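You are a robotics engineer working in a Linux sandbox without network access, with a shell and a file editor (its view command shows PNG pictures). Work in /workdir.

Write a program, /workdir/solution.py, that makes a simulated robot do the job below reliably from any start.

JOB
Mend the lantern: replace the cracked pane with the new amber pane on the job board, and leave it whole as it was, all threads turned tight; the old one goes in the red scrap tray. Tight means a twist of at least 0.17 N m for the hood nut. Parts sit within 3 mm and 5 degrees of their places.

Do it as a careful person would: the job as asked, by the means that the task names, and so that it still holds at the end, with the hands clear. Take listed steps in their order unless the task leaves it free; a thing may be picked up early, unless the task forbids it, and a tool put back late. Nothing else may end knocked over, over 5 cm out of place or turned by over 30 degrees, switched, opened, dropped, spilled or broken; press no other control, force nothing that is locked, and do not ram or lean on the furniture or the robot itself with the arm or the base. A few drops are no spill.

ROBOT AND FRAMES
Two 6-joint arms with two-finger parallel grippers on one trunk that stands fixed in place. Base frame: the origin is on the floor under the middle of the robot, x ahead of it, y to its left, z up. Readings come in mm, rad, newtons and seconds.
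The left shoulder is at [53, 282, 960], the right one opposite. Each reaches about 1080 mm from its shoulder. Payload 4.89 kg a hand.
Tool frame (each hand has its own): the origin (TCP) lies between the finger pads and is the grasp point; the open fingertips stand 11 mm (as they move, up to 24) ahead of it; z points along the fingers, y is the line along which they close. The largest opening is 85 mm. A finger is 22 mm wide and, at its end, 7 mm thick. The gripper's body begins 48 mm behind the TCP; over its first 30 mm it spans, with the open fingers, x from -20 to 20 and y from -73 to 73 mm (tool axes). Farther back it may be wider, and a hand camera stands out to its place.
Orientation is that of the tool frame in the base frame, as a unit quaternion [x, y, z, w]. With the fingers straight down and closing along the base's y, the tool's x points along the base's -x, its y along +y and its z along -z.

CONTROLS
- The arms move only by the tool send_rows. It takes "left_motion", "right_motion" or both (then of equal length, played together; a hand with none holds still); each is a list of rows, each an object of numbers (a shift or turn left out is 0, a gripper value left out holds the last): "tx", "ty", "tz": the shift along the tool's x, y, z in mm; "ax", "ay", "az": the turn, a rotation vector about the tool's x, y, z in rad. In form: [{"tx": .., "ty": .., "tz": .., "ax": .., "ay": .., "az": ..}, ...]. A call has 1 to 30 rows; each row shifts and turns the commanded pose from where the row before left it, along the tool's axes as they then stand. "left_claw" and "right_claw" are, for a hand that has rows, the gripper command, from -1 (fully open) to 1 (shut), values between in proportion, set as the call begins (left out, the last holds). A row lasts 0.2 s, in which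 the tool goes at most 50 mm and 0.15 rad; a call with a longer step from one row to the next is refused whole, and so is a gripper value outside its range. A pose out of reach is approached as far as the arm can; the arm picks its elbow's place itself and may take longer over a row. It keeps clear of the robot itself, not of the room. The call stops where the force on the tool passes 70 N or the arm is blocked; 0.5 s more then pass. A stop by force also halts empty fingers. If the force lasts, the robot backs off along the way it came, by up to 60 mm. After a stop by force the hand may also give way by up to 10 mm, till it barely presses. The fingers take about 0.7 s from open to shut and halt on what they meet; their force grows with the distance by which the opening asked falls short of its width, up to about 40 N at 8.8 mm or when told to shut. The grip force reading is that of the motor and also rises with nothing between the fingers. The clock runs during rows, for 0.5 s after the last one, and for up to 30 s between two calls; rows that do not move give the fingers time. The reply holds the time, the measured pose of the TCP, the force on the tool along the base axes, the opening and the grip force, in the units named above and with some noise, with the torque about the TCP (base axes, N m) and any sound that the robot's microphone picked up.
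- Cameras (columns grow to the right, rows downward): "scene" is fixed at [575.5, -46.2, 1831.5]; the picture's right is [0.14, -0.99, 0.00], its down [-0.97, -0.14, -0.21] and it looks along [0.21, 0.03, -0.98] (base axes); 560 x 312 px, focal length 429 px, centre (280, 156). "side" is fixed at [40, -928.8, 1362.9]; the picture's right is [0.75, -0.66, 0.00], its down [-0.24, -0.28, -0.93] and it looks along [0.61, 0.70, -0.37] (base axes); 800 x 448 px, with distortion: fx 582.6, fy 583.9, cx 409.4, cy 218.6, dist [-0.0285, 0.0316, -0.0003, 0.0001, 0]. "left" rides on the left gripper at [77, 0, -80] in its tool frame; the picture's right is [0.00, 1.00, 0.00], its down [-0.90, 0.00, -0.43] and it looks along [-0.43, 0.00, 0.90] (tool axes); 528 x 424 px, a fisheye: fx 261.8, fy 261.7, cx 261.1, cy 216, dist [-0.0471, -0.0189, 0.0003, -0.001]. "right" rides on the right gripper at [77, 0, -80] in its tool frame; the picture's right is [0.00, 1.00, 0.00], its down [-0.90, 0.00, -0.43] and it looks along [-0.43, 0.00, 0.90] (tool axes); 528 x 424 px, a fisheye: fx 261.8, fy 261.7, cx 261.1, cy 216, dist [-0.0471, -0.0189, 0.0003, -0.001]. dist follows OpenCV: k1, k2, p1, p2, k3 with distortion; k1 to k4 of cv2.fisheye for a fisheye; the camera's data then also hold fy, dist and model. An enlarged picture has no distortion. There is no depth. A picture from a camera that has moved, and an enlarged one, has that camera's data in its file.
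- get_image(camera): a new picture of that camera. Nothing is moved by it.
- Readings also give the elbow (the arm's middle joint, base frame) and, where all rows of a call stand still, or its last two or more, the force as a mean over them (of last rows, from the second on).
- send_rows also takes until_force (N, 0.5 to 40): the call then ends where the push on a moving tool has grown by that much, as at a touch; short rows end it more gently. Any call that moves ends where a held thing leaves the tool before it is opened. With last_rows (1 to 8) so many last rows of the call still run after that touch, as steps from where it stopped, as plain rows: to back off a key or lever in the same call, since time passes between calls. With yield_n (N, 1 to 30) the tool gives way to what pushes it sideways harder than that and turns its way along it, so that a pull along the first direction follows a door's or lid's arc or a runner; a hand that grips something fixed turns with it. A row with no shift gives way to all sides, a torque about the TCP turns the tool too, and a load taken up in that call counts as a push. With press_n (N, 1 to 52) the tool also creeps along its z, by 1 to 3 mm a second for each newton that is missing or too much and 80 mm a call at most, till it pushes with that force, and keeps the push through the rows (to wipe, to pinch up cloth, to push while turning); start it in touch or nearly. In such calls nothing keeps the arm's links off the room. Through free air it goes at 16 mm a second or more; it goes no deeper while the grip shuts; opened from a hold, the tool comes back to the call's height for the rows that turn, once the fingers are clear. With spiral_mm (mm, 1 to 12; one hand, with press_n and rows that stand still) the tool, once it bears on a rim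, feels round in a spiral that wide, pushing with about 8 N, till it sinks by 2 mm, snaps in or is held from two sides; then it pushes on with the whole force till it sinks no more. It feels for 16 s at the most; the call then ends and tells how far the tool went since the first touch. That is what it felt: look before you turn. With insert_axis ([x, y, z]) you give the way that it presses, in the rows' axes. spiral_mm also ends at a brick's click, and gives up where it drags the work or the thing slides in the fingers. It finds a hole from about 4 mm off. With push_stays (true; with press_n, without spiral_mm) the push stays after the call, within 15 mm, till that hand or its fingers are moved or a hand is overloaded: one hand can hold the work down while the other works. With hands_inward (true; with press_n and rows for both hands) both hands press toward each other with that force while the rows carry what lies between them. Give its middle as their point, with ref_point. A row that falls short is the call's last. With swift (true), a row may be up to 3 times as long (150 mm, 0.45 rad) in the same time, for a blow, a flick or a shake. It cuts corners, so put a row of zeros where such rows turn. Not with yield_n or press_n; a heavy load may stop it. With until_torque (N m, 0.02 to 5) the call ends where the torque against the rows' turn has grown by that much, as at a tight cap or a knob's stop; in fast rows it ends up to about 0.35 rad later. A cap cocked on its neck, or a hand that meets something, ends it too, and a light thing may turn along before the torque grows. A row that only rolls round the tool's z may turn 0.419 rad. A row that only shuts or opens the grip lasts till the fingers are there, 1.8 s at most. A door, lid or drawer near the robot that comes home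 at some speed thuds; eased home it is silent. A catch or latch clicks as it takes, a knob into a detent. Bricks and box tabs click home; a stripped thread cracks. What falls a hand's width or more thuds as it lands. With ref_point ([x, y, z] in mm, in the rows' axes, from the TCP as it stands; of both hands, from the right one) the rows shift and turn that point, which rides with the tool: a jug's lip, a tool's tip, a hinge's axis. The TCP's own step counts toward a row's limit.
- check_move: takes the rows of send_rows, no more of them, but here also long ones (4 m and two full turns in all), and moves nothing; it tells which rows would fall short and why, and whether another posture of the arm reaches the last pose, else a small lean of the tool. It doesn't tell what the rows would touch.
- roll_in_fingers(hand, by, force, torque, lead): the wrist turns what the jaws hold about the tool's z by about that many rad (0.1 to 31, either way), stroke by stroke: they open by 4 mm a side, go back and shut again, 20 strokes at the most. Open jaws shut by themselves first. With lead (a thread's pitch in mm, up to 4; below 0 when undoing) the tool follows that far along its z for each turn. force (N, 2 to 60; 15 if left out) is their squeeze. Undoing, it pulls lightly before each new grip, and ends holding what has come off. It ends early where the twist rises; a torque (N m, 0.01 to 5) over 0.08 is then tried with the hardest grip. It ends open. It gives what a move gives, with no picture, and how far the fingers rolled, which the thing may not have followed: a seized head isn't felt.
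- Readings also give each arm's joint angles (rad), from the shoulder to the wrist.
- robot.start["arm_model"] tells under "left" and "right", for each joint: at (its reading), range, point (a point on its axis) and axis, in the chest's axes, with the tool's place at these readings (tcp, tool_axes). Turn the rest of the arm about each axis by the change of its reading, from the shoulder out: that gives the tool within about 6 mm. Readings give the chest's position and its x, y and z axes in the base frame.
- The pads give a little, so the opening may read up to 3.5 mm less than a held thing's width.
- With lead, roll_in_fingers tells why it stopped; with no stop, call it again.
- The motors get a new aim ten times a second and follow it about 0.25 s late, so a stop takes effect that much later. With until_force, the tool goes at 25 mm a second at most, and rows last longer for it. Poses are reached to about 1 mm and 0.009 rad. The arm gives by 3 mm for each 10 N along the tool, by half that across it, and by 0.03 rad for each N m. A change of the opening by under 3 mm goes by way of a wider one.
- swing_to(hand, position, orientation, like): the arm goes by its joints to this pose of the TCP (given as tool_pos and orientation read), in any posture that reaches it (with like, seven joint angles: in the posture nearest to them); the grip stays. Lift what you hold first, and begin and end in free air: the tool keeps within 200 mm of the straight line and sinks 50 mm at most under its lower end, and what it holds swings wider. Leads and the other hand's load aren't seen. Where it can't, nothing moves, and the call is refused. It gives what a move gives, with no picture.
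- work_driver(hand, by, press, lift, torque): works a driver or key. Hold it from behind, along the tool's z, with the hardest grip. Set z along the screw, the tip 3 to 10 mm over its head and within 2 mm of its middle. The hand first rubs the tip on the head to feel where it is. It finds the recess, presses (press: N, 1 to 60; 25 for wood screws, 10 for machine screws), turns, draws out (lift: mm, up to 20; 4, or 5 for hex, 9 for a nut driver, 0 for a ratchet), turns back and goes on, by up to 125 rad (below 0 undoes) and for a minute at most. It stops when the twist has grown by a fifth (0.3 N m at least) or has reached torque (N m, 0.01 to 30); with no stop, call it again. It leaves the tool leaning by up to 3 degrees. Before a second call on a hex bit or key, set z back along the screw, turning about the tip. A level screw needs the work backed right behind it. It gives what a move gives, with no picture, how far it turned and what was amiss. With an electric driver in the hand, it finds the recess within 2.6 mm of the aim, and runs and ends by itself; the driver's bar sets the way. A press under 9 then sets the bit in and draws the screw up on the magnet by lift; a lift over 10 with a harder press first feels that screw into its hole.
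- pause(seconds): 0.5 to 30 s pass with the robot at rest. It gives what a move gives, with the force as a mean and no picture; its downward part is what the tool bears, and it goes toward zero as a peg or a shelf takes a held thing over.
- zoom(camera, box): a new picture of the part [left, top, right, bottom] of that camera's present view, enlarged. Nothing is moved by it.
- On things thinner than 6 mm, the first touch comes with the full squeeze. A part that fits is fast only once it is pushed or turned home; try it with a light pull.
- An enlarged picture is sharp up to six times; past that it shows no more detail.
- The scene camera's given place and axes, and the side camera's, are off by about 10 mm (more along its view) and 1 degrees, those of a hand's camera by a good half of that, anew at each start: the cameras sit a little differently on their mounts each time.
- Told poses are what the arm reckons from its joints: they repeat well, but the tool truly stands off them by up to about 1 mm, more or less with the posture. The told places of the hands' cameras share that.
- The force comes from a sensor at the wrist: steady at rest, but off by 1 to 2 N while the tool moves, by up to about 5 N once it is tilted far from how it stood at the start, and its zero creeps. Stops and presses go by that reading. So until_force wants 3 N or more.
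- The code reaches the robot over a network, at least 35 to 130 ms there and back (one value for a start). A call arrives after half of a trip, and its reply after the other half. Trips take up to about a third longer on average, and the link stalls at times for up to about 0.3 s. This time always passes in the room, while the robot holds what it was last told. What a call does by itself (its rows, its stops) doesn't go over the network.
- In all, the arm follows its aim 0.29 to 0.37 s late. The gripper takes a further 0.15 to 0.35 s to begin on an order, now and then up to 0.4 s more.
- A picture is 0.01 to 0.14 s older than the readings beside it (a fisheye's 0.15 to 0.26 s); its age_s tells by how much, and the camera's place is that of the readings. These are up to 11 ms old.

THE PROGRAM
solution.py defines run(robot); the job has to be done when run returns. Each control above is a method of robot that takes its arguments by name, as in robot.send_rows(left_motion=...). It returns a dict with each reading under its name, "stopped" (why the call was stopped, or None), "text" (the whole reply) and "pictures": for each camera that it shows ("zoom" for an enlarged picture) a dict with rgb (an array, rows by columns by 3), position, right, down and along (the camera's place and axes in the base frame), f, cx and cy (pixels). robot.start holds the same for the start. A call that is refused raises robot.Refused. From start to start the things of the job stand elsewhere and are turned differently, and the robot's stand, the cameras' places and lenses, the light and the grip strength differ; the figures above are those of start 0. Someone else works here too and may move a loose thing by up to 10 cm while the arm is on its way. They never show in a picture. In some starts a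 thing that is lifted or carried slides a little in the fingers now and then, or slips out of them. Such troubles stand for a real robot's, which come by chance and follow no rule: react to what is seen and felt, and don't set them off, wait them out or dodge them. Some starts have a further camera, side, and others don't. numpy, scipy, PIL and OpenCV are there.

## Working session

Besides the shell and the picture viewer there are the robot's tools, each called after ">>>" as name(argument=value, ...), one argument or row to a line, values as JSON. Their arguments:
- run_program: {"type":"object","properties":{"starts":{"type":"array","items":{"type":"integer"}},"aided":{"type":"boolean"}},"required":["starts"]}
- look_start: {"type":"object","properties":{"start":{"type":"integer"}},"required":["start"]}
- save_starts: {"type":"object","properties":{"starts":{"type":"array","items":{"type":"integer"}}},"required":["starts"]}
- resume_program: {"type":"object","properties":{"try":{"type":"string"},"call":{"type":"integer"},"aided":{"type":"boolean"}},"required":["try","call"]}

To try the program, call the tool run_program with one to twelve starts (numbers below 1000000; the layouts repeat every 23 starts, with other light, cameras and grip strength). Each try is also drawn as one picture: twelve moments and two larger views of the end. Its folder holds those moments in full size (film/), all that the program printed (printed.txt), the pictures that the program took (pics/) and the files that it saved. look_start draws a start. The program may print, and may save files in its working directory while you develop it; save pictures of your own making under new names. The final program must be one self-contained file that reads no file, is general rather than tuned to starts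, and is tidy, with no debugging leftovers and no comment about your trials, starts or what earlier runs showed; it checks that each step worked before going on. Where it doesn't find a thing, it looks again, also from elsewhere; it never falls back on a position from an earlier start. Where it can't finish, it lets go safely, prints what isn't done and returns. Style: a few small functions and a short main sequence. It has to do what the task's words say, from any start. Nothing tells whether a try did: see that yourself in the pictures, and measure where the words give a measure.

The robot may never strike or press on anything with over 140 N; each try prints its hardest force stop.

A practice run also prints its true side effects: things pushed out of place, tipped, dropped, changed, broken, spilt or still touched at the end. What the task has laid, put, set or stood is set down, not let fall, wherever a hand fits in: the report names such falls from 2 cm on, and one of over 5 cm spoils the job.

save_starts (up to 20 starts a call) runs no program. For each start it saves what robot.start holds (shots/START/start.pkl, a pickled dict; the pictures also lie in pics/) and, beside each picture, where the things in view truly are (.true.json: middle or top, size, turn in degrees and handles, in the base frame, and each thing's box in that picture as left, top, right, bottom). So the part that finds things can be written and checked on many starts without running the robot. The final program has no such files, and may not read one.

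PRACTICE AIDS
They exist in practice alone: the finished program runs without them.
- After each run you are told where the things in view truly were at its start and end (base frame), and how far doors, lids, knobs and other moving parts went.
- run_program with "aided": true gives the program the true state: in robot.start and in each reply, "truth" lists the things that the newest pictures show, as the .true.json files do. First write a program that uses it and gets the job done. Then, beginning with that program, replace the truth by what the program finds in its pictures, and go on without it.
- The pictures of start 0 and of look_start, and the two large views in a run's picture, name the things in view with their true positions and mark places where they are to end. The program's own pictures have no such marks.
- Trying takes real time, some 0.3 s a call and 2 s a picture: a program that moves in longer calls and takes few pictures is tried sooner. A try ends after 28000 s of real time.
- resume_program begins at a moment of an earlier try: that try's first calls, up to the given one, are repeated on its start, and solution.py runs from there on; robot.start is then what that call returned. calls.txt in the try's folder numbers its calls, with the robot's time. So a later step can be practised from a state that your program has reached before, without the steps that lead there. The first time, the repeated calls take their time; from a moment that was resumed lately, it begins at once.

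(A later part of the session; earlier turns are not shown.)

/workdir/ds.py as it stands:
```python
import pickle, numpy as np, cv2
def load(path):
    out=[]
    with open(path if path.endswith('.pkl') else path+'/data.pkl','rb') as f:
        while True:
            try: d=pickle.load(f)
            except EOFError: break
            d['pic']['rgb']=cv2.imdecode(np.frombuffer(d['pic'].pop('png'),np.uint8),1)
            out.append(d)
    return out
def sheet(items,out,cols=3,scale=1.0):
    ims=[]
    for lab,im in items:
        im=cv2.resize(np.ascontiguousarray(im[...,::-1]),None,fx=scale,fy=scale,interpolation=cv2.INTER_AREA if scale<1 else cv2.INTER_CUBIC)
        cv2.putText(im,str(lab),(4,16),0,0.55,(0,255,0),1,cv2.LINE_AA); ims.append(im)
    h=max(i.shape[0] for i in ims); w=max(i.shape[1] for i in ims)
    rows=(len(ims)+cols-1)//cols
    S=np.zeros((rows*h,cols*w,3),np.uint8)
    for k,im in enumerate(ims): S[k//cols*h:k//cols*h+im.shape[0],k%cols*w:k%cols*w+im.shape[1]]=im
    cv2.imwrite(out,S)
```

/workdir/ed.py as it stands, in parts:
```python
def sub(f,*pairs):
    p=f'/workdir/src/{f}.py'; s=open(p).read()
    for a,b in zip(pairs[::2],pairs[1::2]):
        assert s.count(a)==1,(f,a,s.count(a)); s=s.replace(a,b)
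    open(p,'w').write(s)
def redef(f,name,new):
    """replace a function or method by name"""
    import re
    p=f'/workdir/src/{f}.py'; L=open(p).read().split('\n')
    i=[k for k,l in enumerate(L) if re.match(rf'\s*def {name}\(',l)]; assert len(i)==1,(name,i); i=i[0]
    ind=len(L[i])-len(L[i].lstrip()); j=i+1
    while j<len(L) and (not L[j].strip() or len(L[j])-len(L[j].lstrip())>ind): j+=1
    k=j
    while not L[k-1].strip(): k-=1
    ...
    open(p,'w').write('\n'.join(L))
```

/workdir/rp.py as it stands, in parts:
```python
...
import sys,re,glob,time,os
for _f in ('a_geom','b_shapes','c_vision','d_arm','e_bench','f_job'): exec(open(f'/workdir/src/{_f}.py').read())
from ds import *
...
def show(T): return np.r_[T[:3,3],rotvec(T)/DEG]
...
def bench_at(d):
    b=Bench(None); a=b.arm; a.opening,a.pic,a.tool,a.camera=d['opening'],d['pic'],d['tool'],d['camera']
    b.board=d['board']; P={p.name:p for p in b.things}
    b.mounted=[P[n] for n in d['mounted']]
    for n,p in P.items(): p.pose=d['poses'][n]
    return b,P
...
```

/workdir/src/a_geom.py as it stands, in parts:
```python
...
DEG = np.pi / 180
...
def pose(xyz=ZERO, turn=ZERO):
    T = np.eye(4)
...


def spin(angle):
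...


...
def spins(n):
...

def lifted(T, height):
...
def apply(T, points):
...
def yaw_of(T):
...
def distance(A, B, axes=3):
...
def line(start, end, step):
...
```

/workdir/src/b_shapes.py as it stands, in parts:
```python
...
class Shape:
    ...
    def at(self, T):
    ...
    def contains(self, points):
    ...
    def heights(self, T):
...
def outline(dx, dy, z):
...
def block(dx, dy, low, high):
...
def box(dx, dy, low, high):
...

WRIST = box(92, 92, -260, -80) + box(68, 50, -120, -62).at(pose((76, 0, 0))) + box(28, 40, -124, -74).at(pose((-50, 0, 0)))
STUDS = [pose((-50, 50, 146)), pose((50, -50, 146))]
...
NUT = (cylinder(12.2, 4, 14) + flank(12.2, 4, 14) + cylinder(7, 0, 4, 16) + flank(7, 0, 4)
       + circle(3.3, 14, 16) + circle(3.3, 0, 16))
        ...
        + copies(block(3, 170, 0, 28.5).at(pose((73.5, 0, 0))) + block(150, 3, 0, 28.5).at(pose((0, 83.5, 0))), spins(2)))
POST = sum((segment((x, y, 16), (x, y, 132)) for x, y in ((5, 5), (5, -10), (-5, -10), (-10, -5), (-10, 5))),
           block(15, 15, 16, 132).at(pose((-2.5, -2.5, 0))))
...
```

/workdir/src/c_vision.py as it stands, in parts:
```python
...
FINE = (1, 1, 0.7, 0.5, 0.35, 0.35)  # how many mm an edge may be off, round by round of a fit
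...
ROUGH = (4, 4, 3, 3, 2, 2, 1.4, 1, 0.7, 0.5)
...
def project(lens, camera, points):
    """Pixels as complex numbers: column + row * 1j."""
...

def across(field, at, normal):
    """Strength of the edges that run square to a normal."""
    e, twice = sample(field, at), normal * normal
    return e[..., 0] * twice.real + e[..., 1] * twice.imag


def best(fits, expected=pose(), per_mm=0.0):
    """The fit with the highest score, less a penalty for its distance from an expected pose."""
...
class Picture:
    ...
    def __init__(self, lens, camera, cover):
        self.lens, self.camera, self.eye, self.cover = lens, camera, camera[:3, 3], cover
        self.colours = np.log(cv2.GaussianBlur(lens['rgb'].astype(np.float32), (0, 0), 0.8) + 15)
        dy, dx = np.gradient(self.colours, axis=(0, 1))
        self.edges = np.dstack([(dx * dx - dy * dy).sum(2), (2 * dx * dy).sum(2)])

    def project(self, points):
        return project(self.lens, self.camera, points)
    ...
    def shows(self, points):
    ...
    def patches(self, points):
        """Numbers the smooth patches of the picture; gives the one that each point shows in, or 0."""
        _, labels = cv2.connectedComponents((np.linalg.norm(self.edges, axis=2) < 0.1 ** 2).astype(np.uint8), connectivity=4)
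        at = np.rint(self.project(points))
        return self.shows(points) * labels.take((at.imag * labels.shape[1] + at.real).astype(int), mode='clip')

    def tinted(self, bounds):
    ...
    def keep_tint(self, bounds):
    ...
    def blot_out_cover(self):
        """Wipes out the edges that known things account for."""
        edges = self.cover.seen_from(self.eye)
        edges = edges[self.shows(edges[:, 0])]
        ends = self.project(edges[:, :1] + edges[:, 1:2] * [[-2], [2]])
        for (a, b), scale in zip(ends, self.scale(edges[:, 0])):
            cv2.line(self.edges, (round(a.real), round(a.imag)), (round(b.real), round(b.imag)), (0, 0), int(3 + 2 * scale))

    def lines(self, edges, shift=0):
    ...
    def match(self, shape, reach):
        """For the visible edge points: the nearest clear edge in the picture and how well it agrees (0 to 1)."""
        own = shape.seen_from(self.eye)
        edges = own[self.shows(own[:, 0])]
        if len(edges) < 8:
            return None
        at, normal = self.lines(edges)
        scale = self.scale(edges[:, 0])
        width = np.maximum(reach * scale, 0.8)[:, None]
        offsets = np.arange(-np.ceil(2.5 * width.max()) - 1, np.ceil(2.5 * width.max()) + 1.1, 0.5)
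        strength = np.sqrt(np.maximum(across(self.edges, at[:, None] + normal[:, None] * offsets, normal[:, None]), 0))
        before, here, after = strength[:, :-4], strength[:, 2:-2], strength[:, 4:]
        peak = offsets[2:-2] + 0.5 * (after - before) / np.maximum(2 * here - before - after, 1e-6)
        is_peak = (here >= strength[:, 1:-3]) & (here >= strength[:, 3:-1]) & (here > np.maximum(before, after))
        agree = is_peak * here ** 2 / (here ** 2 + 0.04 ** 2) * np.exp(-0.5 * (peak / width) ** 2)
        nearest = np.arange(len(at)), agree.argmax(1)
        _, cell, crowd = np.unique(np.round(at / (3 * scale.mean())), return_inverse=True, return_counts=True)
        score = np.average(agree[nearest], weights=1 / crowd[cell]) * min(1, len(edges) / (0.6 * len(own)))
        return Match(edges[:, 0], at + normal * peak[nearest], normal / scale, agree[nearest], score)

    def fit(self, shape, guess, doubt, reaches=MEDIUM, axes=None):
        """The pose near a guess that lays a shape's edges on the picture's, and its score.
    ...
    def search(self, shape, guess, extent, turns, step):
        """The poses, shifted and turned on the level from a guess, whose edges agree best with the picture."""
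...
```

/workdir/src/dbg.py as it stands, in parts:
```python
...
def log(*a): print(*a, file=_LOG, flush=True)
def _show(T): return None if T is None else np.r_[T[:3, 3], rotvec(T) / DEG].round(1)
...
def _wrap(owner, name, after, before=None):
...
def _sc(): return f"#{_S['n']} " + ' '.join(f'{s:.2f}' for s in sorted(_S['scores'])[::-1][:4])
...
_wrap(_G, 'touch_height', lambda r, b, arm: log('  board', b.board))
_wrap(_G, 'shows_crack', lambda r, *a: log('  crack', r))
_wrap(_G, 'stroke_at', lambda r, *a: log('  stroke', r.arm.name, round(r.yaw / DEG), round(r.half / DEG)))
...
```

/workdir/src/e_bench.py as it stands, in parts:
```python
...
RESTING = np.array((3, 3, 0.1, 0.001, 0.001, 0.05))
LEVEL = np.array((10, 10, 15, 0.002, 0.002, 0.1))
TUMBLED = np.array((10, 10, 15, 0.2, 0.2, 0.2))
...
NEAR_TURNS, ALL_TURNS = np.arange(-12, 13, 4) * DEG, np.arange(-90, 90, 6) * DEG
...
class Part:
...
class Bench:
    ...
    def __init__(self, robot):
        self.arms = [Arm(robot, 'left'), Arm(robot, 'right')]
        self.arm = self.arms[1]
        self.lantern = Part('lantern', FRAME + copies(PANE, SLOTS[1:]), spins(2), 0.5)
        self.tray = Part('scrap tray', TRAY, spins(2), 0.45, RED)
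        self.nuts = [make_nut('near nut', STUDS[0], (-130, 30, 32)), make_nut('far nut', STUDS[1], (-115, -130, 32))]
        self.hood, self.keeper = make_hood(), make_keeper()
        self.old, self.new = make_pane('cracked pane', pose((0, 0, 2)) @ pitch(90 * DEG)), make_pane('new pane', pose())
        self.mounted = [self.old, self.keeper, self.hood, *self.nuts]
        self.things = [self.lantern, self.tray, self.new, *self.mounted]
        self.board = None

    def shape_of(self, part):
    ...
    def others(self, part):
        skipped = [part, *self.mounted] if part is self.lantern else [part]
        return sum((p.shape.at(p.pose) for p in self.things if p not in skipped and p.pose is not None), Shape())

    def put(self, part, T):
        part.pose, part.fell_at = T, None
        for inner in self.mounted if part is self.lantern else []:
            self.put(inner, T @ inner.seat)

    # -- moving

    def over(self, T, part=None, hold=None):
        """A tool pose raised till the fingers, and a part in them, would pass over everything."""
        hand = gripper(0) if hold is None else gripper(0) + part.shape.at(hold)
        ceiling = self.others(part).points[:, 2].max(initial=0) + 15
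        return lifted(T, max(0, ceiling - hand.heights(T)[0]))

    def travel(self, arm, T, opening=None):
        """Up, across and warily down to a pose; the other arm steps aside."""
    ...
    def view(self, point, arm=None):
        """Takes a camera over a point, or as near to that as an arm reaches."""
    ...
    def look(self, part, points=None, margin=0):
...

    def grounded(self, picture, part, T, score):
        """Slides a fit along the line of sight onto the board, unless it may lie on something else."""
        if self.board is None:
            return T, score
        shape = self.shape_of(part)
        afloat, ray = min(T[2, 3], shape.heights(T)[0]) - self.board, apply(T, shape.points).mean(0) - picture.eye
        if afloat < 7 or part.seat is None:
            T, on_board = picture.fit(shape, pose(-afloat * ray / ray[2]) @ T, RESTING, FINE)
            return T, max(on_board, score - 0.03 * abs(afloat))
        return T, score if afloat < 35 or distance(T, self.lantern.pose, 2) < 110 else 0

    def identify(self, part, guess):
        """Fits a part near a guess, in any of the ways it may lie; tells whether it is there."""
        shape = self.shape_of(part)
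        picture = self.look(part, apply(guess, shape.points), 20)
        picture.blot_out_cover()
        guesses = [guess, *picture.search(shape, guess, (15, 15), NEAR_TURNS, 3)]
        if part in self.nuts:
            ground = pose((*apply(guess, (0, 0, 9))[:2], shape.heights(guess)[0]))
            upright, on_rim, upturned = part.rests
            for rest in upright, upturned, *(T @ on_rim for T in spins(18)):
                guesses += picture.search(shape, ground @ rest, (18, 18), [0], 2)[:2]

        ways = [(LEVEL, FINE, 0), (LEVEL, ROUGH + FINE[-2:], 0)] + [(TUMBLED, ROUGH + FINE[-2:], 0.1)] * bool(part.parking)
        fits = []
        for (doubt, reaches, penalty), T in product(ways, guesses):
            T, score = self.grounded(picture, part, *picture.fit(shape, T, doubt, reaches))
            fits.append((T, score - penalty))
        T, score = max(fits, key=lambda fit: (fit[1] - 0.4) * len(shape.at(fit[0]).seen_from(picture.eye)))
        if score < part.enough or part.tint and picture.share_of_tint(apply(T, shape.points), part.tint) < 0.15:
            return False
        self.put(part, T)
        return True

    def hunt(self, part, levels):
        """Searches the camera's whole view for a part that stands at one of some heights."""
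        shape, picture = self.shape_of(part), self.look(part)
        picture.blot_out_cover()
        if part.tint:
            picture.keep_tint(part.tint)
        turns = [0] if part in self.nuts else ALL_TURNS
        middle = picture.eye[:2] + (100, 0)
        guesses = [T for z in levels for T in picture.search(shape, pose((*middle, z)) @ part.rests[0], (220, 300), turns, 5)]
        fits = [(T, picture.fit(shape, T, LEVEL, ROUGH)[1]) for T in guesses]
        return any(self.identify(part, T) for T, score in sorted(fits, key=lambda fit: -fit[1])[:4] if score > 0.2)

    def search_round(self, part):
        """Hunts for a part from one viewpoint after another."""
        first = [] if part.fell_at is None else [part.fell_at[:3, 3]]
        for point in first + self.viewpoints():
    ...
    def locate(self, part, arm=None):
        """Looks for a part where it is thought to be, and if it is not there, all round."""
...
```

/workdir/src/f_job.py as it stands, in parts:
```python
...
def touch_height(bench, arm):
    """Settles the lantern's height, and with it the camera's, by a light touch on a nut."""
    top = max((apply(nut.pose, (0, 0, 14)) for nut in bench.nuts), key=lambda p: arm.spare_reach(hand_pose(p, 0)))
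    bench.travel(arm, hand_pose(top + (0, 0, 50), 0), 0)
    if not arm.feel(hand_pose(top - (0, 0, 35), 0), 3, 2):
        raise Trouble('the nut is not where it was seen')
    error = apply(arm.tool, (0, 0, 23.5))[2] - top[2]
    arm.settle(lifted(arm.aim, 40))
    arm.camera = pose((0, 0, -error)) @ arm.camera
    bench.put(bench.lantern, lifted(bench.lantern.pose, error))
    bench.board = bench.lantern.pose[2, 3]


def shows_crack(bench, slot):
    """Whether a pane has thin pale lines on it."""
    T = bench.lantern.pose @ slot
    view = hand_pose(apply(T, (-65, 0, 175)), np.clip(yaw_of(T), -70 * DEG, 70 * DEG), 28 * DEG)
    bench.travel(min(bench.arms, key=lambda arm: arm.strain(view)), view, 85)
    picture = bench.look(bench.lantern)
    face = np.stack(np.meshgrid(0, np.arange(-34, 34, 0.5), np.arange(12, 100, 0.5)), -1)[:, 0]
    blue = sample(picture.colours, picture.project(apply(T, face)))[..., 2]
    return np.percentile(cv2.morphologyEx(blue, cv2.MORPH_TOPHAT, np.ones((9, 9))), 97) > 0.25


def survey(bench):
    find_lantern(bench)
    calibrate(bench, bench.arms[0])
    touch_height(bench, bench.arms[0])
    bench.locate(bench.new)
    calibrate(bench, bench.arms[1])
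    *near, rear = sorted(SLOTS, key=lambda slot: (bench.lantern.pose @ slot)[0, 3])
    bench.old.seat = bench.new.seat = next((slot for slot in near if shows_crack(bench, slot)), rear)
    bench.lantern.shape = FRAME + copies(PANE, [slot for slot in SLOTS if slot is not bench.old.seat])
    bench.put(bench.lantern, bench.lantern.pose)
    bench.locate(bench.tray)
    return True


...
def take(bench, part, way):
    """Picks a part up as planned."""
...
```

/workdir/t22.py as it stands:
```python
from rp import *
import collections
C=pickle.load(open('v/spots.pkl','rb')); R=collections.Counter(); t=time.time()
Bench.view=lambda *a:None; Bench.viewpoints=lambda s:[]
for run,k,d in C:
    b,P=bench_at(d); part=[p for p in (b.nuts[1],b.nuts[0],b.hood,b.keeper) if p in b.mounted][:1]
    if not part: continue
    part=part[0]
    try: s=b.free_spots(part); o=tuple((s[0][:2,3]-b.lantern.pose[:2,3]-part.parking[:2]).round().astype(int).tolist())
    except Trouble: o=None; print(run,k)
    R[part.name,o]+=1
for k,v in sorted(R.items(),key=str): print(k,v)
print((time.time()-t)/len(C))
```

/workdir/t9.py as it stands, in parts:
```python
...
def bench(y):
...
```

```bash
cd /workdir && python3 - <<'E'
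from ds import *
D=load('runs/031_start115')
sheet([(n,cv2.resize(D[n-1]['pic']['rgb'],None,fx=424/D[n-1]['pic']['rgb'].shape[0],fy=424/D[n-1]['pic']['rgb'].shape[0])) for n in (31,32,36,41,46,47)],'v/a.png',3)
D=load('runs/031_start108')
sheet([(n,cv2.resize(D[n-1]['pic']['rgb'],None,fx=424/D[n-1]['pic']['rgb'].shape[0],fy=424/D[n-1]['pic']['rgb'].shape[0])) for n in (80,81,90,91,93,121)],'v/b.png',3)
E
sed -n '/== screw_on near nut/,$p' runs/031_start108/log.txt | grep -B6 -A2 slipped | cut -c1-200; python3 -c "
import json;d=json.load(open('shots/0/pics/000_scene.true.json'))
for t in (d if isinstance(d,list) else d.get('things',d)): print(t)" 2>&1 | cut -c1-260; ls shots/0 shots/0/pics
```

```text
  sight near nut True #70 0.76 [ 695.4   79.   755.5   -0.     0.  -167.3] 
    l t=640.6 n=3 [690.1, 81.2, 804.3] F [-1.3, -1.2, 0.8] Tz 0.04 op 40.8 {'_force': 8.0} 
    l t=642.0 n=3 [691.2, 80.8, 803.5] F [-1.3, -0.9, 0.9] Tz 0.04 op 40.8  
    l t=643.7 n=5 [691.2, 80.9, 783.1] F [-1.3, -1.2, 0.7] Tz 0.07 op 40.8 {'_force': 4.0} 
    l t=645.1 n=1 [691.2, 80.9, 783.2] F [-1.4, -0.8, 0.9] Tz 0.05 op 23.9 {'t_claw': 1.0} 
    l t=647.0 n=6 [691.3, 81.0, 808.5] F [-1.2, -0.8, 0.1] Tz 0.01 op 0.0 {'_force': 8.0} 
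TROUBLE the near nut slipped out of the fingers
    l t=648.6 n=2 [691.3, 81.0, 808.6] F [-1.2, -1.0, 0.2] Tz 0.02 op 12.0 {'t_claw': 0.72} 
    l t=656.7 n=16 [690.5, 80.8, 990.4] F [-0.9, -0.6, 0.3] Tz 0.01 op 12.0 {'_force': 15.0} 
--
    l t=738.6 n=3 [692.4, 36.4, 803.7] F [-1.0, -0.9, 1.2] Tz 0.04 op 40.3 {'_force': 8.0} 
    l t=740.0 n=3 [692.4, 36.4, 803.8] F [-0.8, -0.8, 0.9] Tz 0.03 op 40.3  
    l t=741.7 n=5 [693.5, 36.6, 783.4] F [-1.0, -1.2, 0.9] Tz 0.05 op 40.3 {'_force': 4.0} 
    l t=743.3 n=1 [693.4, 36.6, 783.2] F [-1.5, -1.0, 1.1] Tz 0.05 op 24.4 {'t_claw': 1.0} 
    l t=745.2 n=6 [693.2, 36.6, 808.7] F [-1.0, -0.9, 0.3] Tz 0.03 op 24.4 {'_force': 8.0} 
    l t=747.6 n=13 [692.7, 36.1, 971.0] F [-1.1, -1.1, 0.6] Tz 0.06 op 0.0  ['stopped in row 9 (left hand): the held thing left the tool; the commanded pose is now the measured one']
TROUBLE the near nut slipped out of the fingers
    l t=749.1 n=2 [692.5, 35.9, 970.7] F [-1.3, -0.7, 0.6] Tz 0.03 op 12.0 {'t_claw': 0.72} 
    l t=750.7 n=2 [692.5, 35.8, 991.2] F [-1.2, -1.0, 0.5] Tz 0.03 op 12.0 {'_force': 15.0} 
{'name': 'amber pane', 'centre': [865.0, 250.0, 812.0], 'size': [88.0, 4.0, 115.0], 'yaw': -90.0, 'tilt': 0, 'foot_top_z': [755.0, 870.0], 'box': [153, 101, 199, 122]}
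{'name': 'amber pane', 'centre': [825.0, 0.0, 828.0], 'size': [88.0, 4.0, 115.0], 'yaw': 0.0, 'tilt': 0, 'foot_top_z': [771.0, 886.0]}
{'name': 'amber pane', 'centre': [825.0, 100.0, 828.0], 'size': [88.0, 4.0, 115.0], 'yaw': 0.0, 'tilt': 0, 'foot_top_z': [771.0, 886.0]}
{'name': 'brass keeper', 'centre': [825.0, 50.0, 892.0], 'size': [120.0, 120.0, 10.0], 'yaw': -90.0, 'tilt': 0, 'foot_top_z': [887.0, 897.0]}
{'name': 'lantern hood', 'centre': [825.0, 50.0, 923.0], 'size': [132.0, 132.0, 53.0], 'yaw': -90.0, 'tilt': 0, 'foot_top_z': [897.0, 950.0], 'box': [218, 98, 286, 164]}
{'name': 'hood nut', 'centre': [775.0, 100.0, 908.0], 'size': [25.0, 25.0, 14.0], 'yaw': -90.0, 'tilt': 0, 'foot_top_z': [901.0, 915.0], 'box': [220, 141, 231, 153]}
{'name': 'hood nut', 'centre': [875.0, 0.0, 908.0], 'size': [25.0, 25.0, 14.0], 'yaw': -90.0, 'tilt': 0, 'foot_top_z': [901.0, 915.0], 'box': [272, 106, 283, 117]}
{'name': 'cracked pane', 'centre': [775.0, 50.0, 828.0], 'size': [88.0, 4.0, 115.0], 'yaw': -90.0, 'tilt': 0, 'foot_top_z': [771.0, 886.0], 'box': [234, 157, 266, 166]}
{'name': 'red scrap tray', 'top': [845.0, -240.0, 759.0], 'size': [160.0, 140.0], 'yaw': -90.0}
{'name': 'lantern frame', 'centre': [824.0, 50.0, 830.0], 'size': [130.0, 132.0, 151.0], 'yaw': -90.0, 'tilt': 0, 'foot_top_z': [755.0, 906.0], 'box': [225, 111, 284, 174]}
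{'name': 'job board', 'centre': [795.0, 50.0, 755.0], 'size': [840.0, 330.0, 31.0], 'yaw': -90.0, 'tilt': 0, 'foot_top_z': [740.0, 771.0], 'box': [77, 72, 422, 248]}
shots/0:
pics
start.pkl

shots/0/pics:
000_left.json
000_left.png
000_left.true.json
000_right.json
000_right.png
000_right.true.json
000_scene.json
000_scene.png
000_scene.true.json
000_side.json
000_side.png
000_side.true.json
```

View /workdir/v/a.png

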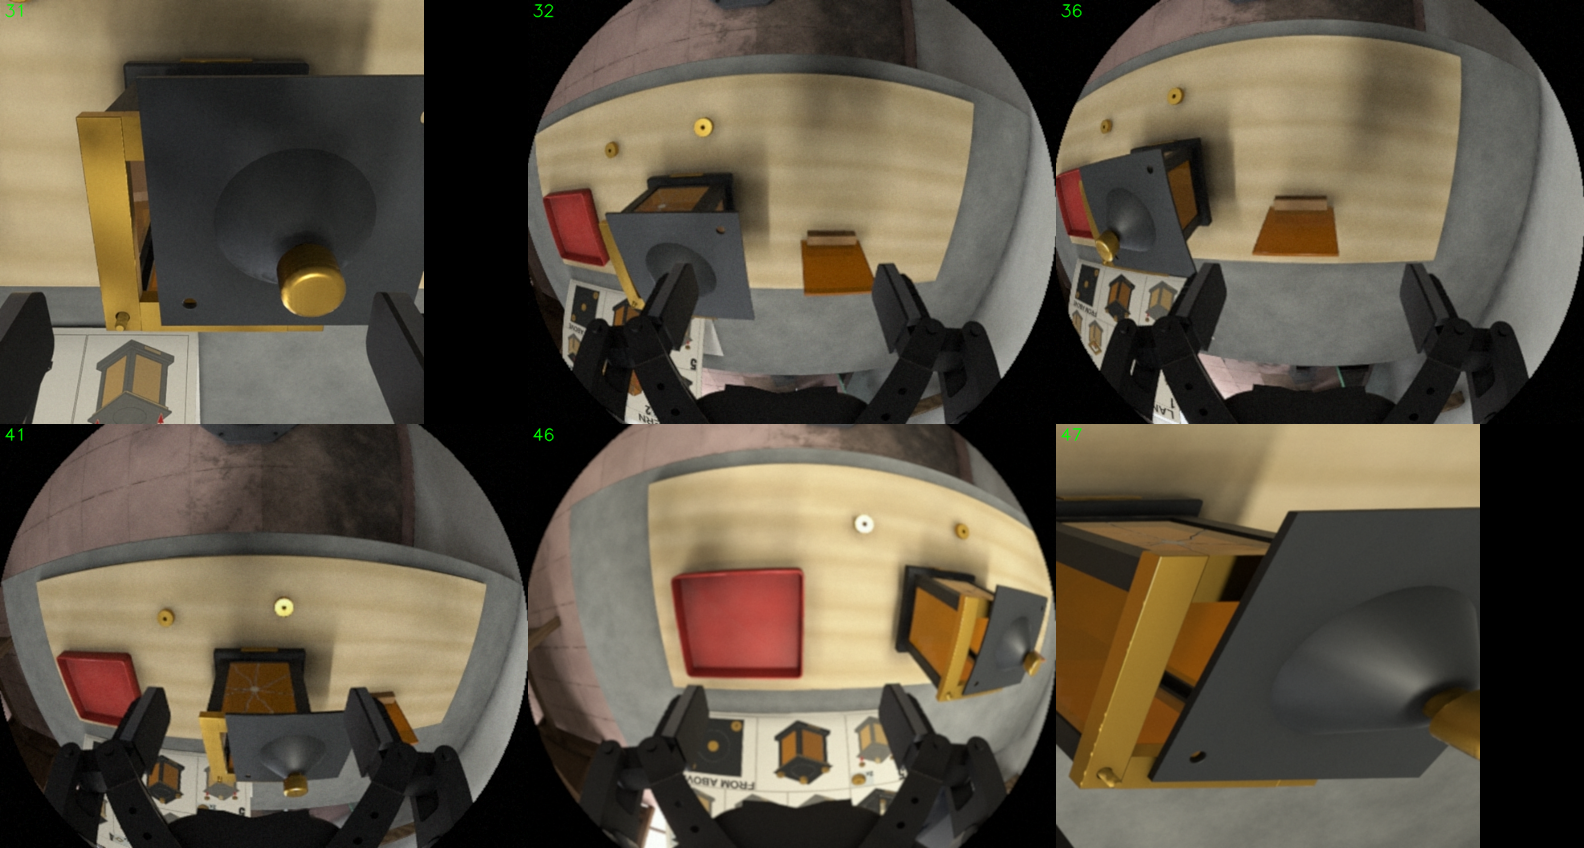

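View /workdir/v/b.png

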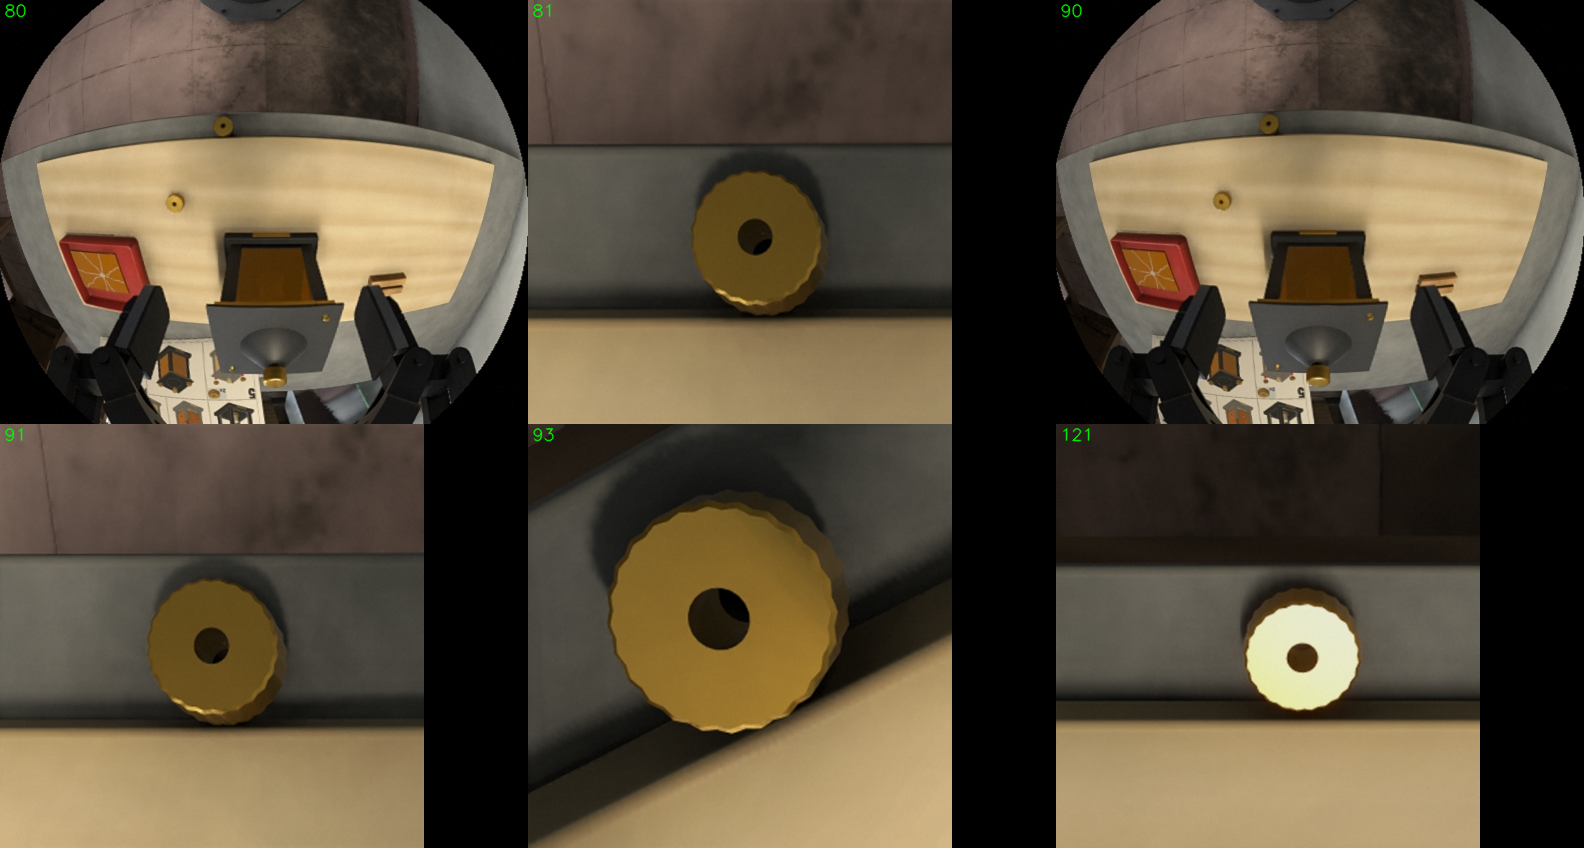

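```bash
cd /workdir && cat t24.py; cat > t33.py <<'E'
from rp import *
D=load('runs/031_start115')
G=pose((813,86,902),(0,0,0))
for n in (31,32,36,41,46,47):
    b,P=bench_at(D[n-1]); p=b.hood
    for blot in (0,1):
        pic=b.look(p)
        if blot: pic.blot_out_cover()
        T,s=pic.fit(p.shape,G,TUMBLED,ROUGH+FINE[-2:])
        T2,s2=pic.fit(p.shape,G,LEVEL,ROUGH)
        gs=pic.search(p.shape,lifted(b.lantern.pose,146),(70,70),ALL_TURNS,5)
        print(n,blot,show(T),round(s,2),'level',round(s2,2),[ (tuple((g-G)[:2,3].round().astype(int)),round(yaw_of(g)/DEG),round(pic.fit(p.shape,g,LEVEL,ROUGH)[1],2)) for g in gs])
E
python3 t33.py | sed 's/np.int64//g;s/np.float64//g'
```

```text
from rp import *
import collections
R=collections.Counter()
for run in sorted(glob.glob('runs/'+sys.argv[1])):
    D=load(run); H=[d['n'] for d in D if d['tag'].endswith('hunt')]
    for nm,ok,n,sc,g,r in calls(run):
        if ok and D[n-1]['tag'].endswith('hunt/identify') and nm!='lantern' and not(nm=='cracked pane'):
            h=max(k for k in H if k<n); b,P=bench_at(D[h-1]); p=P[nm]; G=[]
            b.identify=lambda part,T: G.append(T)
            b.hunt(p,[b.board,b.board+140] if p.parking else [b.board])
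            k=[i for i,T in enumerate(G) if np.linalg.norm(T[:2,3]-r[:2])<15]
            R[nm,k[0] if k else None]+=1
            if not k: print(run,h,nm)
print(R)
31 0 [810.2  85.5 905.4   0.4   3.    0.6] 0.73 level 0.62 [(((-4), (-3)), -6, (0.38)), (((-9), (-28)), 6, (0.27)), (((-4), (-48)), -90, (0.38)), (((-4), (-73)), 6, (0.34))]
31 1 [809.9  85.3 903.3  -0.1   5.    0.4] 0.68 level 0.38 [(((-4), (-3)), -6, (0.26)), (((-9), (-23)), 0, (0.28)), (((-9), (-48)), 0, (0.27)), (((-9), (-68)), 0, (0.31))]
32 0 [810.5  84.3 903.1  -0.8   4.7   0.6] 0.7 level 0.54 [(((1), (-3)), -90, (0.49)), (((-34), (-3)), 0, (0.36)), (((-19), (-3)), 0, (0.35)), (((31), (-3)), -90, (0.3))]
32 1 [810.   84.3 903.4  -1.    5.2   0.4] 0.57 level 0.5 [(((1), (-3)), 0, (0.49)), (((-34), (-3)), 0, (0.36)), (((-19), (-3)), 0, (0.4)), (((1), (-23)), 6, (0.26))]
36 0 [809.5  84.6 904.6   0.    4.7   0.7] 0.67 level 0.47 [(((-4), (-8)), -90, (0.45)), (((1), (-103)), -90, (0.42)), (((-4), (27)), -90, (0.32)), (((-44), (-98)), -90, (0.32))]
36 1 [809.8  82.3 902.7  -0.8   4.5   0.8] 0.41 level 0.39 [(((-4), (-8)), -90, (0.38)), (((-4), (-103)), -84, (0.25)), (((-4), (22)), -84, (0.22)), (((51), (-93)), -42, (0.21))]
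41 0 [808.6  84.8 904.3  -0.4   5.5   0. ] 0.7 level 0.57 [(((6), (-3)), 0, (0.55)), (((6), (-28)), 0, (0.4)), (((11), (32)), 30, (0.12)), (((-4), (22)), -60, (0.14))]
41 1 [806.7  85.7 904.5  -2.5   6.2   0.6] 0.25 level 0.22 [(((61), (-73)), -78, (0.2)), (((81), (-48)), 72, (0.09)), (((56), (-43)), -72, (0.12)), (((76), (-103)), 78, (0.11))]
46 0 [813.2  88.8 902.7  -0.2   5.   -0.2] 0.67 level 0.43 [(((1), (2)), 0, (0.42)), (((1), (-18)), 0, (0.45)), (((1), (-38)), -90, (0.32)), (((-4), (-108)), 0, (0.29))]
46 1 [813.2  89.7 902.2  -0.1   5.   -0.2] 0.52 level 0.43 [(((1), (2)), 0, (0.42)), (((-59), (12)), -6, (0.22)), (((1), (-33)), 0, (0.2)), (((1), (-108)), 0, (0.26))]
47 0 [813.1  88.6 902.4   0.1   4.9   0. ] 0.48 level 0.34 [(((1), (-38)), -90, (0.19)), (((1), (2)), -6, (0.33)), (((1), (-18)), 0, (0.42)), (((1), (-78)), 0, (0.2))]
47 1 [813.4  89.8 901.6   0.4   4.8  -0.2] 0.43 level 0.32 [(((6), (2)), -6, (0.24)), (((1), (-33)), 0, (0.18)), (((1), (-63)), 0, (0.19)), (((1), (-78)), 0, (0.15))]
```

```bash
cd /workdir && cat > e25.py <<'E'
from ed import *
sub('b_shapes',"box(28, 40, -124, -74).at(pose((-50, 0, 0)))","box(26, 40, -124, -74).at(pose((-49, 0, 0)))",
"POST = sum(","BOARD_THICKNESS = 15\nBOARD = outline(330, 840, 0) + block(326, 836, -BOARD_THICKNESS, -3)\nPOST = sum(")
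sub('c_vision',
"""        self.edges = np.dstack([(dx * dx - dy * dy).sum(2), (2 * dx * dy).sum(2)])
""","""        self.edges = np.dstack([(dx * dx - dy * dy).sum(2), (2 * dx * dy).sum(2)])
        self.blots = np.zeros(self.edges.shape[:2], np.uint8)
""",
"""            cv2.line(self.edges, (round(a.real), round(a.imag)), (round(b.real), round(b.imag)), (0, 0), int(3 + 2 * scale))
""","""            cv2.line(self.blots, (round(a.real), round(a.imag)), (round(b.real), round(b.imag)), 1, int(3 + 2 * scale))
        self.edges[self.blots > 0] = 0
""",
"""        edges = own[self.shows(own[:, 0])]
        if len(edges) < 8:
""","""        edges = own[self.shows(own[:, 0]) & (look_up(self.blots, self.project(own[:, 0])) == 0)]
        if len(edges) < 8:
""",
"""        at = np.rint(self.project(points))
        return self.shows(points) * labels.take((at.imag * labels.shape[1] + at.real).astype(int), mode='clip')
""","""        return self.shows(points) * look_up(labels, self.project(points))
""",
"""def across(""","""def look_up(labels, at):
    return labels.take((np.rint(at.imag) * labels.shape[1] + np.rint(at.real)).astype(int), mode='clip')


def across(""")
sub('e_bench',"(-130, 30, 32)","(-140, 30, 32)")
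E
python3 e25.py; python3 t33.py | sed 's/np.int64//g;s/np.float64//g' | cut -c1-150; cat > t34.py <<'E'
from rp import *
D=load('runs/031_start108')
for n in (80,85,90,122,127,132,137,142):
    d=D[n-1]; b,P=bench_at(d); pl=Part('board',BOARD,spins(2),0.5); pic=b.look(pl); t=time.time()
    gs=pic.search(BOARD,b.lantern.pose,(120,120),NEAR_TURNS,5)
    print(n,d['tag'][-20:],d['arm'],[(show(T)[[0,1,5]],round(float(s),2)) for T,s in (pic.fit(BOARD,g,RESTING,ROUGH) for g in gs)],round(time.time()-t,1))
for n in (81,91,94,97,121,128,133):
    d=D[n-1]; b,P=bench_at(d); p=b.nuts[0]; pic=b.look(p); eye=pic.eye
    G=pose((616,-8,740.5)); ray=G[:3,3]+(0,0,14)-eye; H=pose(15*ray/ray[2])@G
    print(n,[(show(T)[:3],round(float(s),2)) for T,s in (pic.fit(NUT,G,RESTING,ROUGH+FINE[-2:]),pic.fit(NUT,H,RESTING,ROUGH+FINE[-2:]),pic.fit(NUT,H,LEVEL,ROUGH+FINE[-2:]),pic.fit(NUT,H,LEVEL,FINE))])
E
python3 t34.py | sed 's/array//g'
```

```text
31 0 [810.2  85.5 905.4   0.4   3.    0.6] 0.73 level 0.62 [(((-4), (-3)), -6, (0.38)), (((-9), (-28)), 6, (0.27)), (((-4), (-48)), -90, (0.38)), (((-
31 1 [809.9  85.3 903.3  -0.1   5.    0.4] 0.79 level 0.46 [(((-4), (-3)), -6, (0.24)), (((-9), (-23)), 0, (0.3)), (((-9), (-48)), 0, (0.38)), (((-9),
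32 0 [810.5  84.3 903.1  -0.8   4.7   0.6] 0.7 level 0.54 [(((1), (-3)), -90, (0.49)), (((-34), (-3)), 0, (0.36)), (((-19), (-3)), 0, (0.35)), (((31),
32 1 [810.2  84.3 903.3  -0.9   5.    0.5] 0.71 level 0.59 [(((1), (-3)), 0, (0.6)), (((-34), (-3)), 0, (0.4)), (((-19), (-3)), 0, (0.45)), (((1), (-2
36 0 [809.5  84.6 904.6   0.    4.7   0.7] 0.67 level 0.47 [(((-4), (-8)), -90, (0.45)), (((1), (-103)), -90, (0.42)), (((-4), (27)), -90, (0.32)), ((
36 1 [809.8  82.6 902.6  -0.5   4.7   1. ] 0.5 level 0.5 [(((-4), (-8)), -90, (0.47)), (((-4), (-103)), -84, (0.29)), (((-4), (22)), -84, (0.34)), (((
41 0 [808.6  84.8 904.3  -0.4   5.5   0. ] 0.7 level 0.57 [(((6), (-3)), 0, (0.55)), (((6), (-28)), 0, (0.4)), (((11), (32)), 30, (0.12)), (((-4), (22
41 1 [816.8  84.9 900.4  -0.7   2.1   0.9] 0.24 level 0.2 [(((61), (-73)), -78, (0.18)), (((81), (-48)), 72, (0.1)), (((56), (-43)), -72, (0.12)), (((
46 0 [813.2  88.8 902.7  -0.2   5.   -0.2] 0.67 level 0.43 [(((1), (2)), 0, (0.42)), (((1), (-18)), 0, (0.45)), (((1), (-38)), -90, (0.32)), (((-4), (
46 1 [813.3  89.9 902.2  -0.2   5.   -0.2] 0.71 level 0.52 [(((1), (2)), 0, (0.49)), (((-59), (12)), -6, (0.26)), (((1), (-33)), 0, (0.27)), (((1), (-
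47 0 [813.1  88.6 902.4   0.1   4.9   0. ] 0.48 level 0.34 [(((1), (-38)), -90, (0.19)), (((1), (2)), -6, (0.33)), (((1), (-18)), 0, (0.42)), (((1), (
47 1 [814.3  92.8 897.9   0.2   2.5  -0.5] 0.28 level 0.3 [(((6), (2)), -6, (0.23)), (((1), (-33)), 0, (0.33)), (((1), (-63)), 0, (0.2)), (((1), (-78)
80 te/search_round/hunt left [(([795.2,  52. ,   0.5]), 0.92), (([794.9,  91.1,   0.5]), 0.63), (([765.2,  52.4,   0.6]), 0.78), (([795.6,   7.6,   0.5]), 0.57)] 0.3
85 te/search_round/hunt left [(([797.3,  50.2,   0.5]), 0.9), (([796.4, 162.9,   0.6]), 0.59), (([796.8, 129.7,   0.6]), 0.62), (([798. , -46.5,   0.4]), 0.58)] 0.3
90 te/search_round/hunt left [(([795.1,  52. ,   0.5]), 0.89), (([794.7,  87.6,   0.5]), 0.62), (([765.3,  52. ,   0.6]), 0.7), (([795.3,  25.3,   0.5]), 0.57)] 0.3
122 te/search_round/hunt left [(([796.5,  49.9,   0.4]), 0.89), (([795.8, 159.9,   0.5]), 0.57), (([796.1, 129.7,   0.5]), 0.61), (([772.8,  49.4,   0.5]), 0.53)] 0.3
127 te/search_round/hunt left [(([794.7,  51.4,   0.4]), 0.88), (([794.5,  88.2,   0.4]), 0.63), (([764.9,  51.2,   0.5]), 0.76), (([795. ,  20.8,   0.4]), 0.57)] 0.3
132 te/search_round/hunt right [(([793.1,  49.4,   0.5]), 0.9), (([793. ,  82.5,   0.4]), 0.63), (([794.3, -81.3,   0.5]), 0.53), (([768.2,  50.3,   0.5]), 0.67)] 0.3
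137 te/search_round/hunt right [(([791.6,  50.3,   0.5]), 0.8), (([791.8,  27.1,   0.5]), 0.54), (([791.2,  93.9,   0.5]), 0.47), (([792.5, -66.8,   0.5]), 0.5)] 0.3
142 te/search_round/hunt left [(([798. ,  49.6,   0.4]), 0.84), (([797.6, 107.6,   0.5]), 0.61), (([797.8,  78.1,   0.5]), 0.62), (([797.4, 138.8,   0.5]), 0.61)] 0.3
81 [(([615.9, -11.7, 740.5]), 0.59), (([615.5,  -8.5, 755.5]), 0.64), (([615.4,  -8.3, 757.4]), 0.61), (([614.9,  -8.1, 751.5]), 0.32)]
91 [(([615.8, -11.9, 740.5]), 0.57), (([615.5,  -8.2, 755.5]), 0.62), (([615.3,  -7.8, 757.9]), 0.59), (([615.4,  -5.7, 752.3]), 0.23)]
94 [(([616. , -10.7, 740.5]), 0.71), (([610.8, -10.9, 755.5]), 0.61), (([612.2, -10.9, 751.2]), 0.62), (([611.1,  -9.6, 755.5]), 0.56)]
97 [(([615.9, -11. , 740.5]), 0.71), (([610.6, -11.1, 755.5]), 0.61), (([613.9, -11. , 745.8]), 0.7), (([610. , -10. , 757.3]), 0.52)]
121 [(([615.7,  -8. , 740.5]), 0.82), (([610.7,  -8.1, 755.5]), 0.53), (([616.1,  -8. , 739. ]), 0.83), (([616.7,  -7.9, 737.3]), 0.83)]
128 [(([615.8,  -8.4, 740.5]), 0.76), (([614.6,  -6.1, 755.5]), 0.49), (([616. ,  -8.7, 739.1]), 0.77), (([615.9,  -8.7, 739.1]), 0.74)]
133 [(([613.6,  -9.2, 740.5]), 0.63), (([617.9, -16.6, 755.5]), 0.39), (([613.3,  -8.9, 739.8]), 0.64), (([619.8, -15. , 754. ]), 0.19)]
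```

```bash
cd /workdir && sed -i 's/self\.board/self.level/g; s/bench\.board/bench.level/g' src/e_bench.py src/f_job.py && sed -i 's/b\.board/b.level/g' src/dbg.py rp.py t9.py t22.py t24.py t15.py && sed -i "s/for n,p in P.items(): p.pose=d\['poses'\]\[n\]/for n,p in P.items(): p.pose=d['poses'].get(n)\n    if b.board.pose is None and b.level and b.lantern.pose is not None and not os.environ.get('NOBOARD'): b.board.pose=pose((795,50*round(b.lantern.pose[1,3]\/50),b.level))/" rp.py && cat > e26.py <<'E'
from ed import *
sub('e_bench',
"""        self.tray = Part(""","""        self.board = Part('board', BOARD, spins(2), 0.65)
        self.tray = Part(""",
"self.things = [self.lantern, self.tray, self.new, *self.mounted]","self.things = [self.board, self.lantern, self.tray, self.new, *self.mounted]",
"        self.level = None\n","        self.level = None  # height of the board's top\n",
"""        things = self.others(part) + block(4000, 4000, 0, self.level - 3)
""","""        things = self.others(part) + block(4000, 4000, 0, self.ground(T[:3, 3]) - 3)
""",
"""    # -- moving
""","""    def ground(self, point):
        \"\"\"Height of the board under a point, or of the bench beside it.\"\"\"
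        inside = np.array([(*point[:2], self.level - BOARD_THICKNESS / 2)])
        on_board = self.board.pose is None or BOARD.at(self.board.pose).contains(inside)
        return self.level if on_board else self.level - BOARD_THICKNESS

    # -- moving
""",
"""        guesses = [guess, *picture.search(shape, guess, (15, 15), NEAR_TURNS, 3)]
        if part in self.nuts:
""","""        guesses = [guess, *picture.search(shape, guess, (15, 15), NEAR_TURNS, 3)]
        if part in (self.hood, self.keeper):
            guesses += [T @ spin(90 * DEG) for T in guesses]
        if part in self.nuts:
""",
"self.hunt(part, [self.level, self.level + 140] if part.parking else [self.level])","self.hunt(part, [self.level])")
redef('e_bench','grounded','''
    def grounded(self, picture, part, T, score):
        """Slides a fit along the line of sight onto the ground, unless it may lie on something else."""
        if self.level is None:
            return T, score
        shape = self.shape_of(part)
        middle = apply(T, shape.points).mean(0)
        afloat, ray = min(T[2, 3], shape.heights(T)[0]) - self.ground(middle), middle - picture.eye
        if afloat < 7 or part.seat is None or self.ground(middle) < self.level:
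            T, resting = picture.fit(shape, pose(-afloat * ray / ray[2]) @ T, RESTING, FINE)
            return T, max(resting, score - 0.03 * abs(afloat))
        return T, score if afloat < 35 or distance(T, self.lantern.pose, 2) < 110 else 0
''')
redef('e_bench','hunt','''
    def hunt(self, part, levels):
        """Searches the camera's whole view for a part that stands at one of some heights, or has fallen on the lantern."""
        shape, picture = self.shape_of(part), self.look(part)
        picture.blot_out_cover()
        if part.tint:
            picture.keep_tint(part.tint)
        areas = [(pose((*picture.eye[:2] + (100, 0), z)), (220, 300), LEVEL) for z in levels]
        if part.parking:
            areas.append((lifted(self.lantern.pose, 144), (75, 75), TUMBLED))
        turns = [0] if part in self.nuts else ALL_TURNS
        fits = [(T, picture.fit(shape, T, doubt, ROUGH)[1]) for middle, extent, doubt in areas
                for T in picture.search(shape, middle @ part.rests[0], extent, turns, 5)]
        return any(self.identify(part, T) for T, score in sorted(fits, key=lambda fit: -fit[1])[:4] if score > 0.2)
''')
sub('f_job','''def shows_crack(''','''def find_board(bench):
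    """Finds the board's edges, if they show."""
    bench.view(bench.lantern.pose[:3, 3] - (130, 0, 0))
    picture = bench.look(bench.board)
    guesses = picture.search(BOARD, bench.lantern.pose, (120, 200), NEAR_TURNS, 5)
    T, score = best(picture.fit(BOARD, T, RESTING, ROUGH) for T in guesses)
    bench.put(bench.board, T if score > bench.board.enough else None)


def shows_crack(''',
"""    bench.locate(bench.new)
""","""    find_board(bench)
    bench.locate(bench.new)
""")
sub('dbg',"_wrap(_G, 'shows_crack'","_wrap(_G, 'find_board', lambda r, b: log('  plank', _sc(), _show(b.board.pose)))\n_wrap(_G, 'shows_crack'")
E
python3 e26.py; sed -i 's/\[b.level,b.level+140\] if p.parking else \[b.level\]/[b.level]/' t24.py; ./mk.sh; python3 rp.py 031_start108 'near nut' 79 81 86 91 94 97 121 123 128 133 138 | cut -c1-170
```

```text
1225 solution.py
031_start108 79 near nut False 0.02 -> False 0.02 [ 705.8   40.5  767.7  104.4   37.5 -104.4] diff 0 tint [] 3.9s
031_start108 81 near nut False 0.75 -> True 0.79 [615.9 -11.7 740.5  -0.    0.   11.6] diff 0 tint [0.9] 3.8s
031_start108 86 near nut False 0.52 -> False 0.42 [607.3 -26.5 754.7 -41.9  92.7  39.9] diff 0 tint [] 3.6s
031_start108 91 near nut True 0.74 -> True 0.77 [619.  -10.2 742.4   6.1 -14.1  -0.2] diff 13.7 tint [0.9] 3.9s
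031_start108 94 near nut True 0.81 -> True 0.81 [616.  -10.8 740.5   0.   -0.  -31. ] diff 15.8 tint [0.8] 3.8s
031_start108 97 near nut True 0.75 -> True 0.73 [615.8 -10.9 740.5  -0.   -0.  -26.8] diff 15.9 tint [0.8] 3.7s
031_start108 121 near nut False 0.92 -> True 0.93 [615.5  -8.1 740.6  -0.1   0.   31.2] diff 0 tint [0.9] 3.8s
031_start108 123 near nut False 0.55 -> True 0.67 [616.2 -11.1 740.5   0.   -0.   -7.7] diff 0 tint [0.9] 3.6s
031_start108 128 near nut False 0.86 -> True 0.87 [615.8  -8.4 740.5   0.   -0.    3.6] diff 0 tint [0.9] 3.8s
031_start108 133 near nut False 0.79 -> True 0.76 [613.6  -9.2 740.5  -0.   -0.   -4.1] diff 0 tint [1.] 3.6s
031_start108 138 near nut False 0.78 -> True 0.80 [612.6  -8.2 740.9  -2.7  -0.2  -4.5] diff 0 tint [0.9] 3.6s
```

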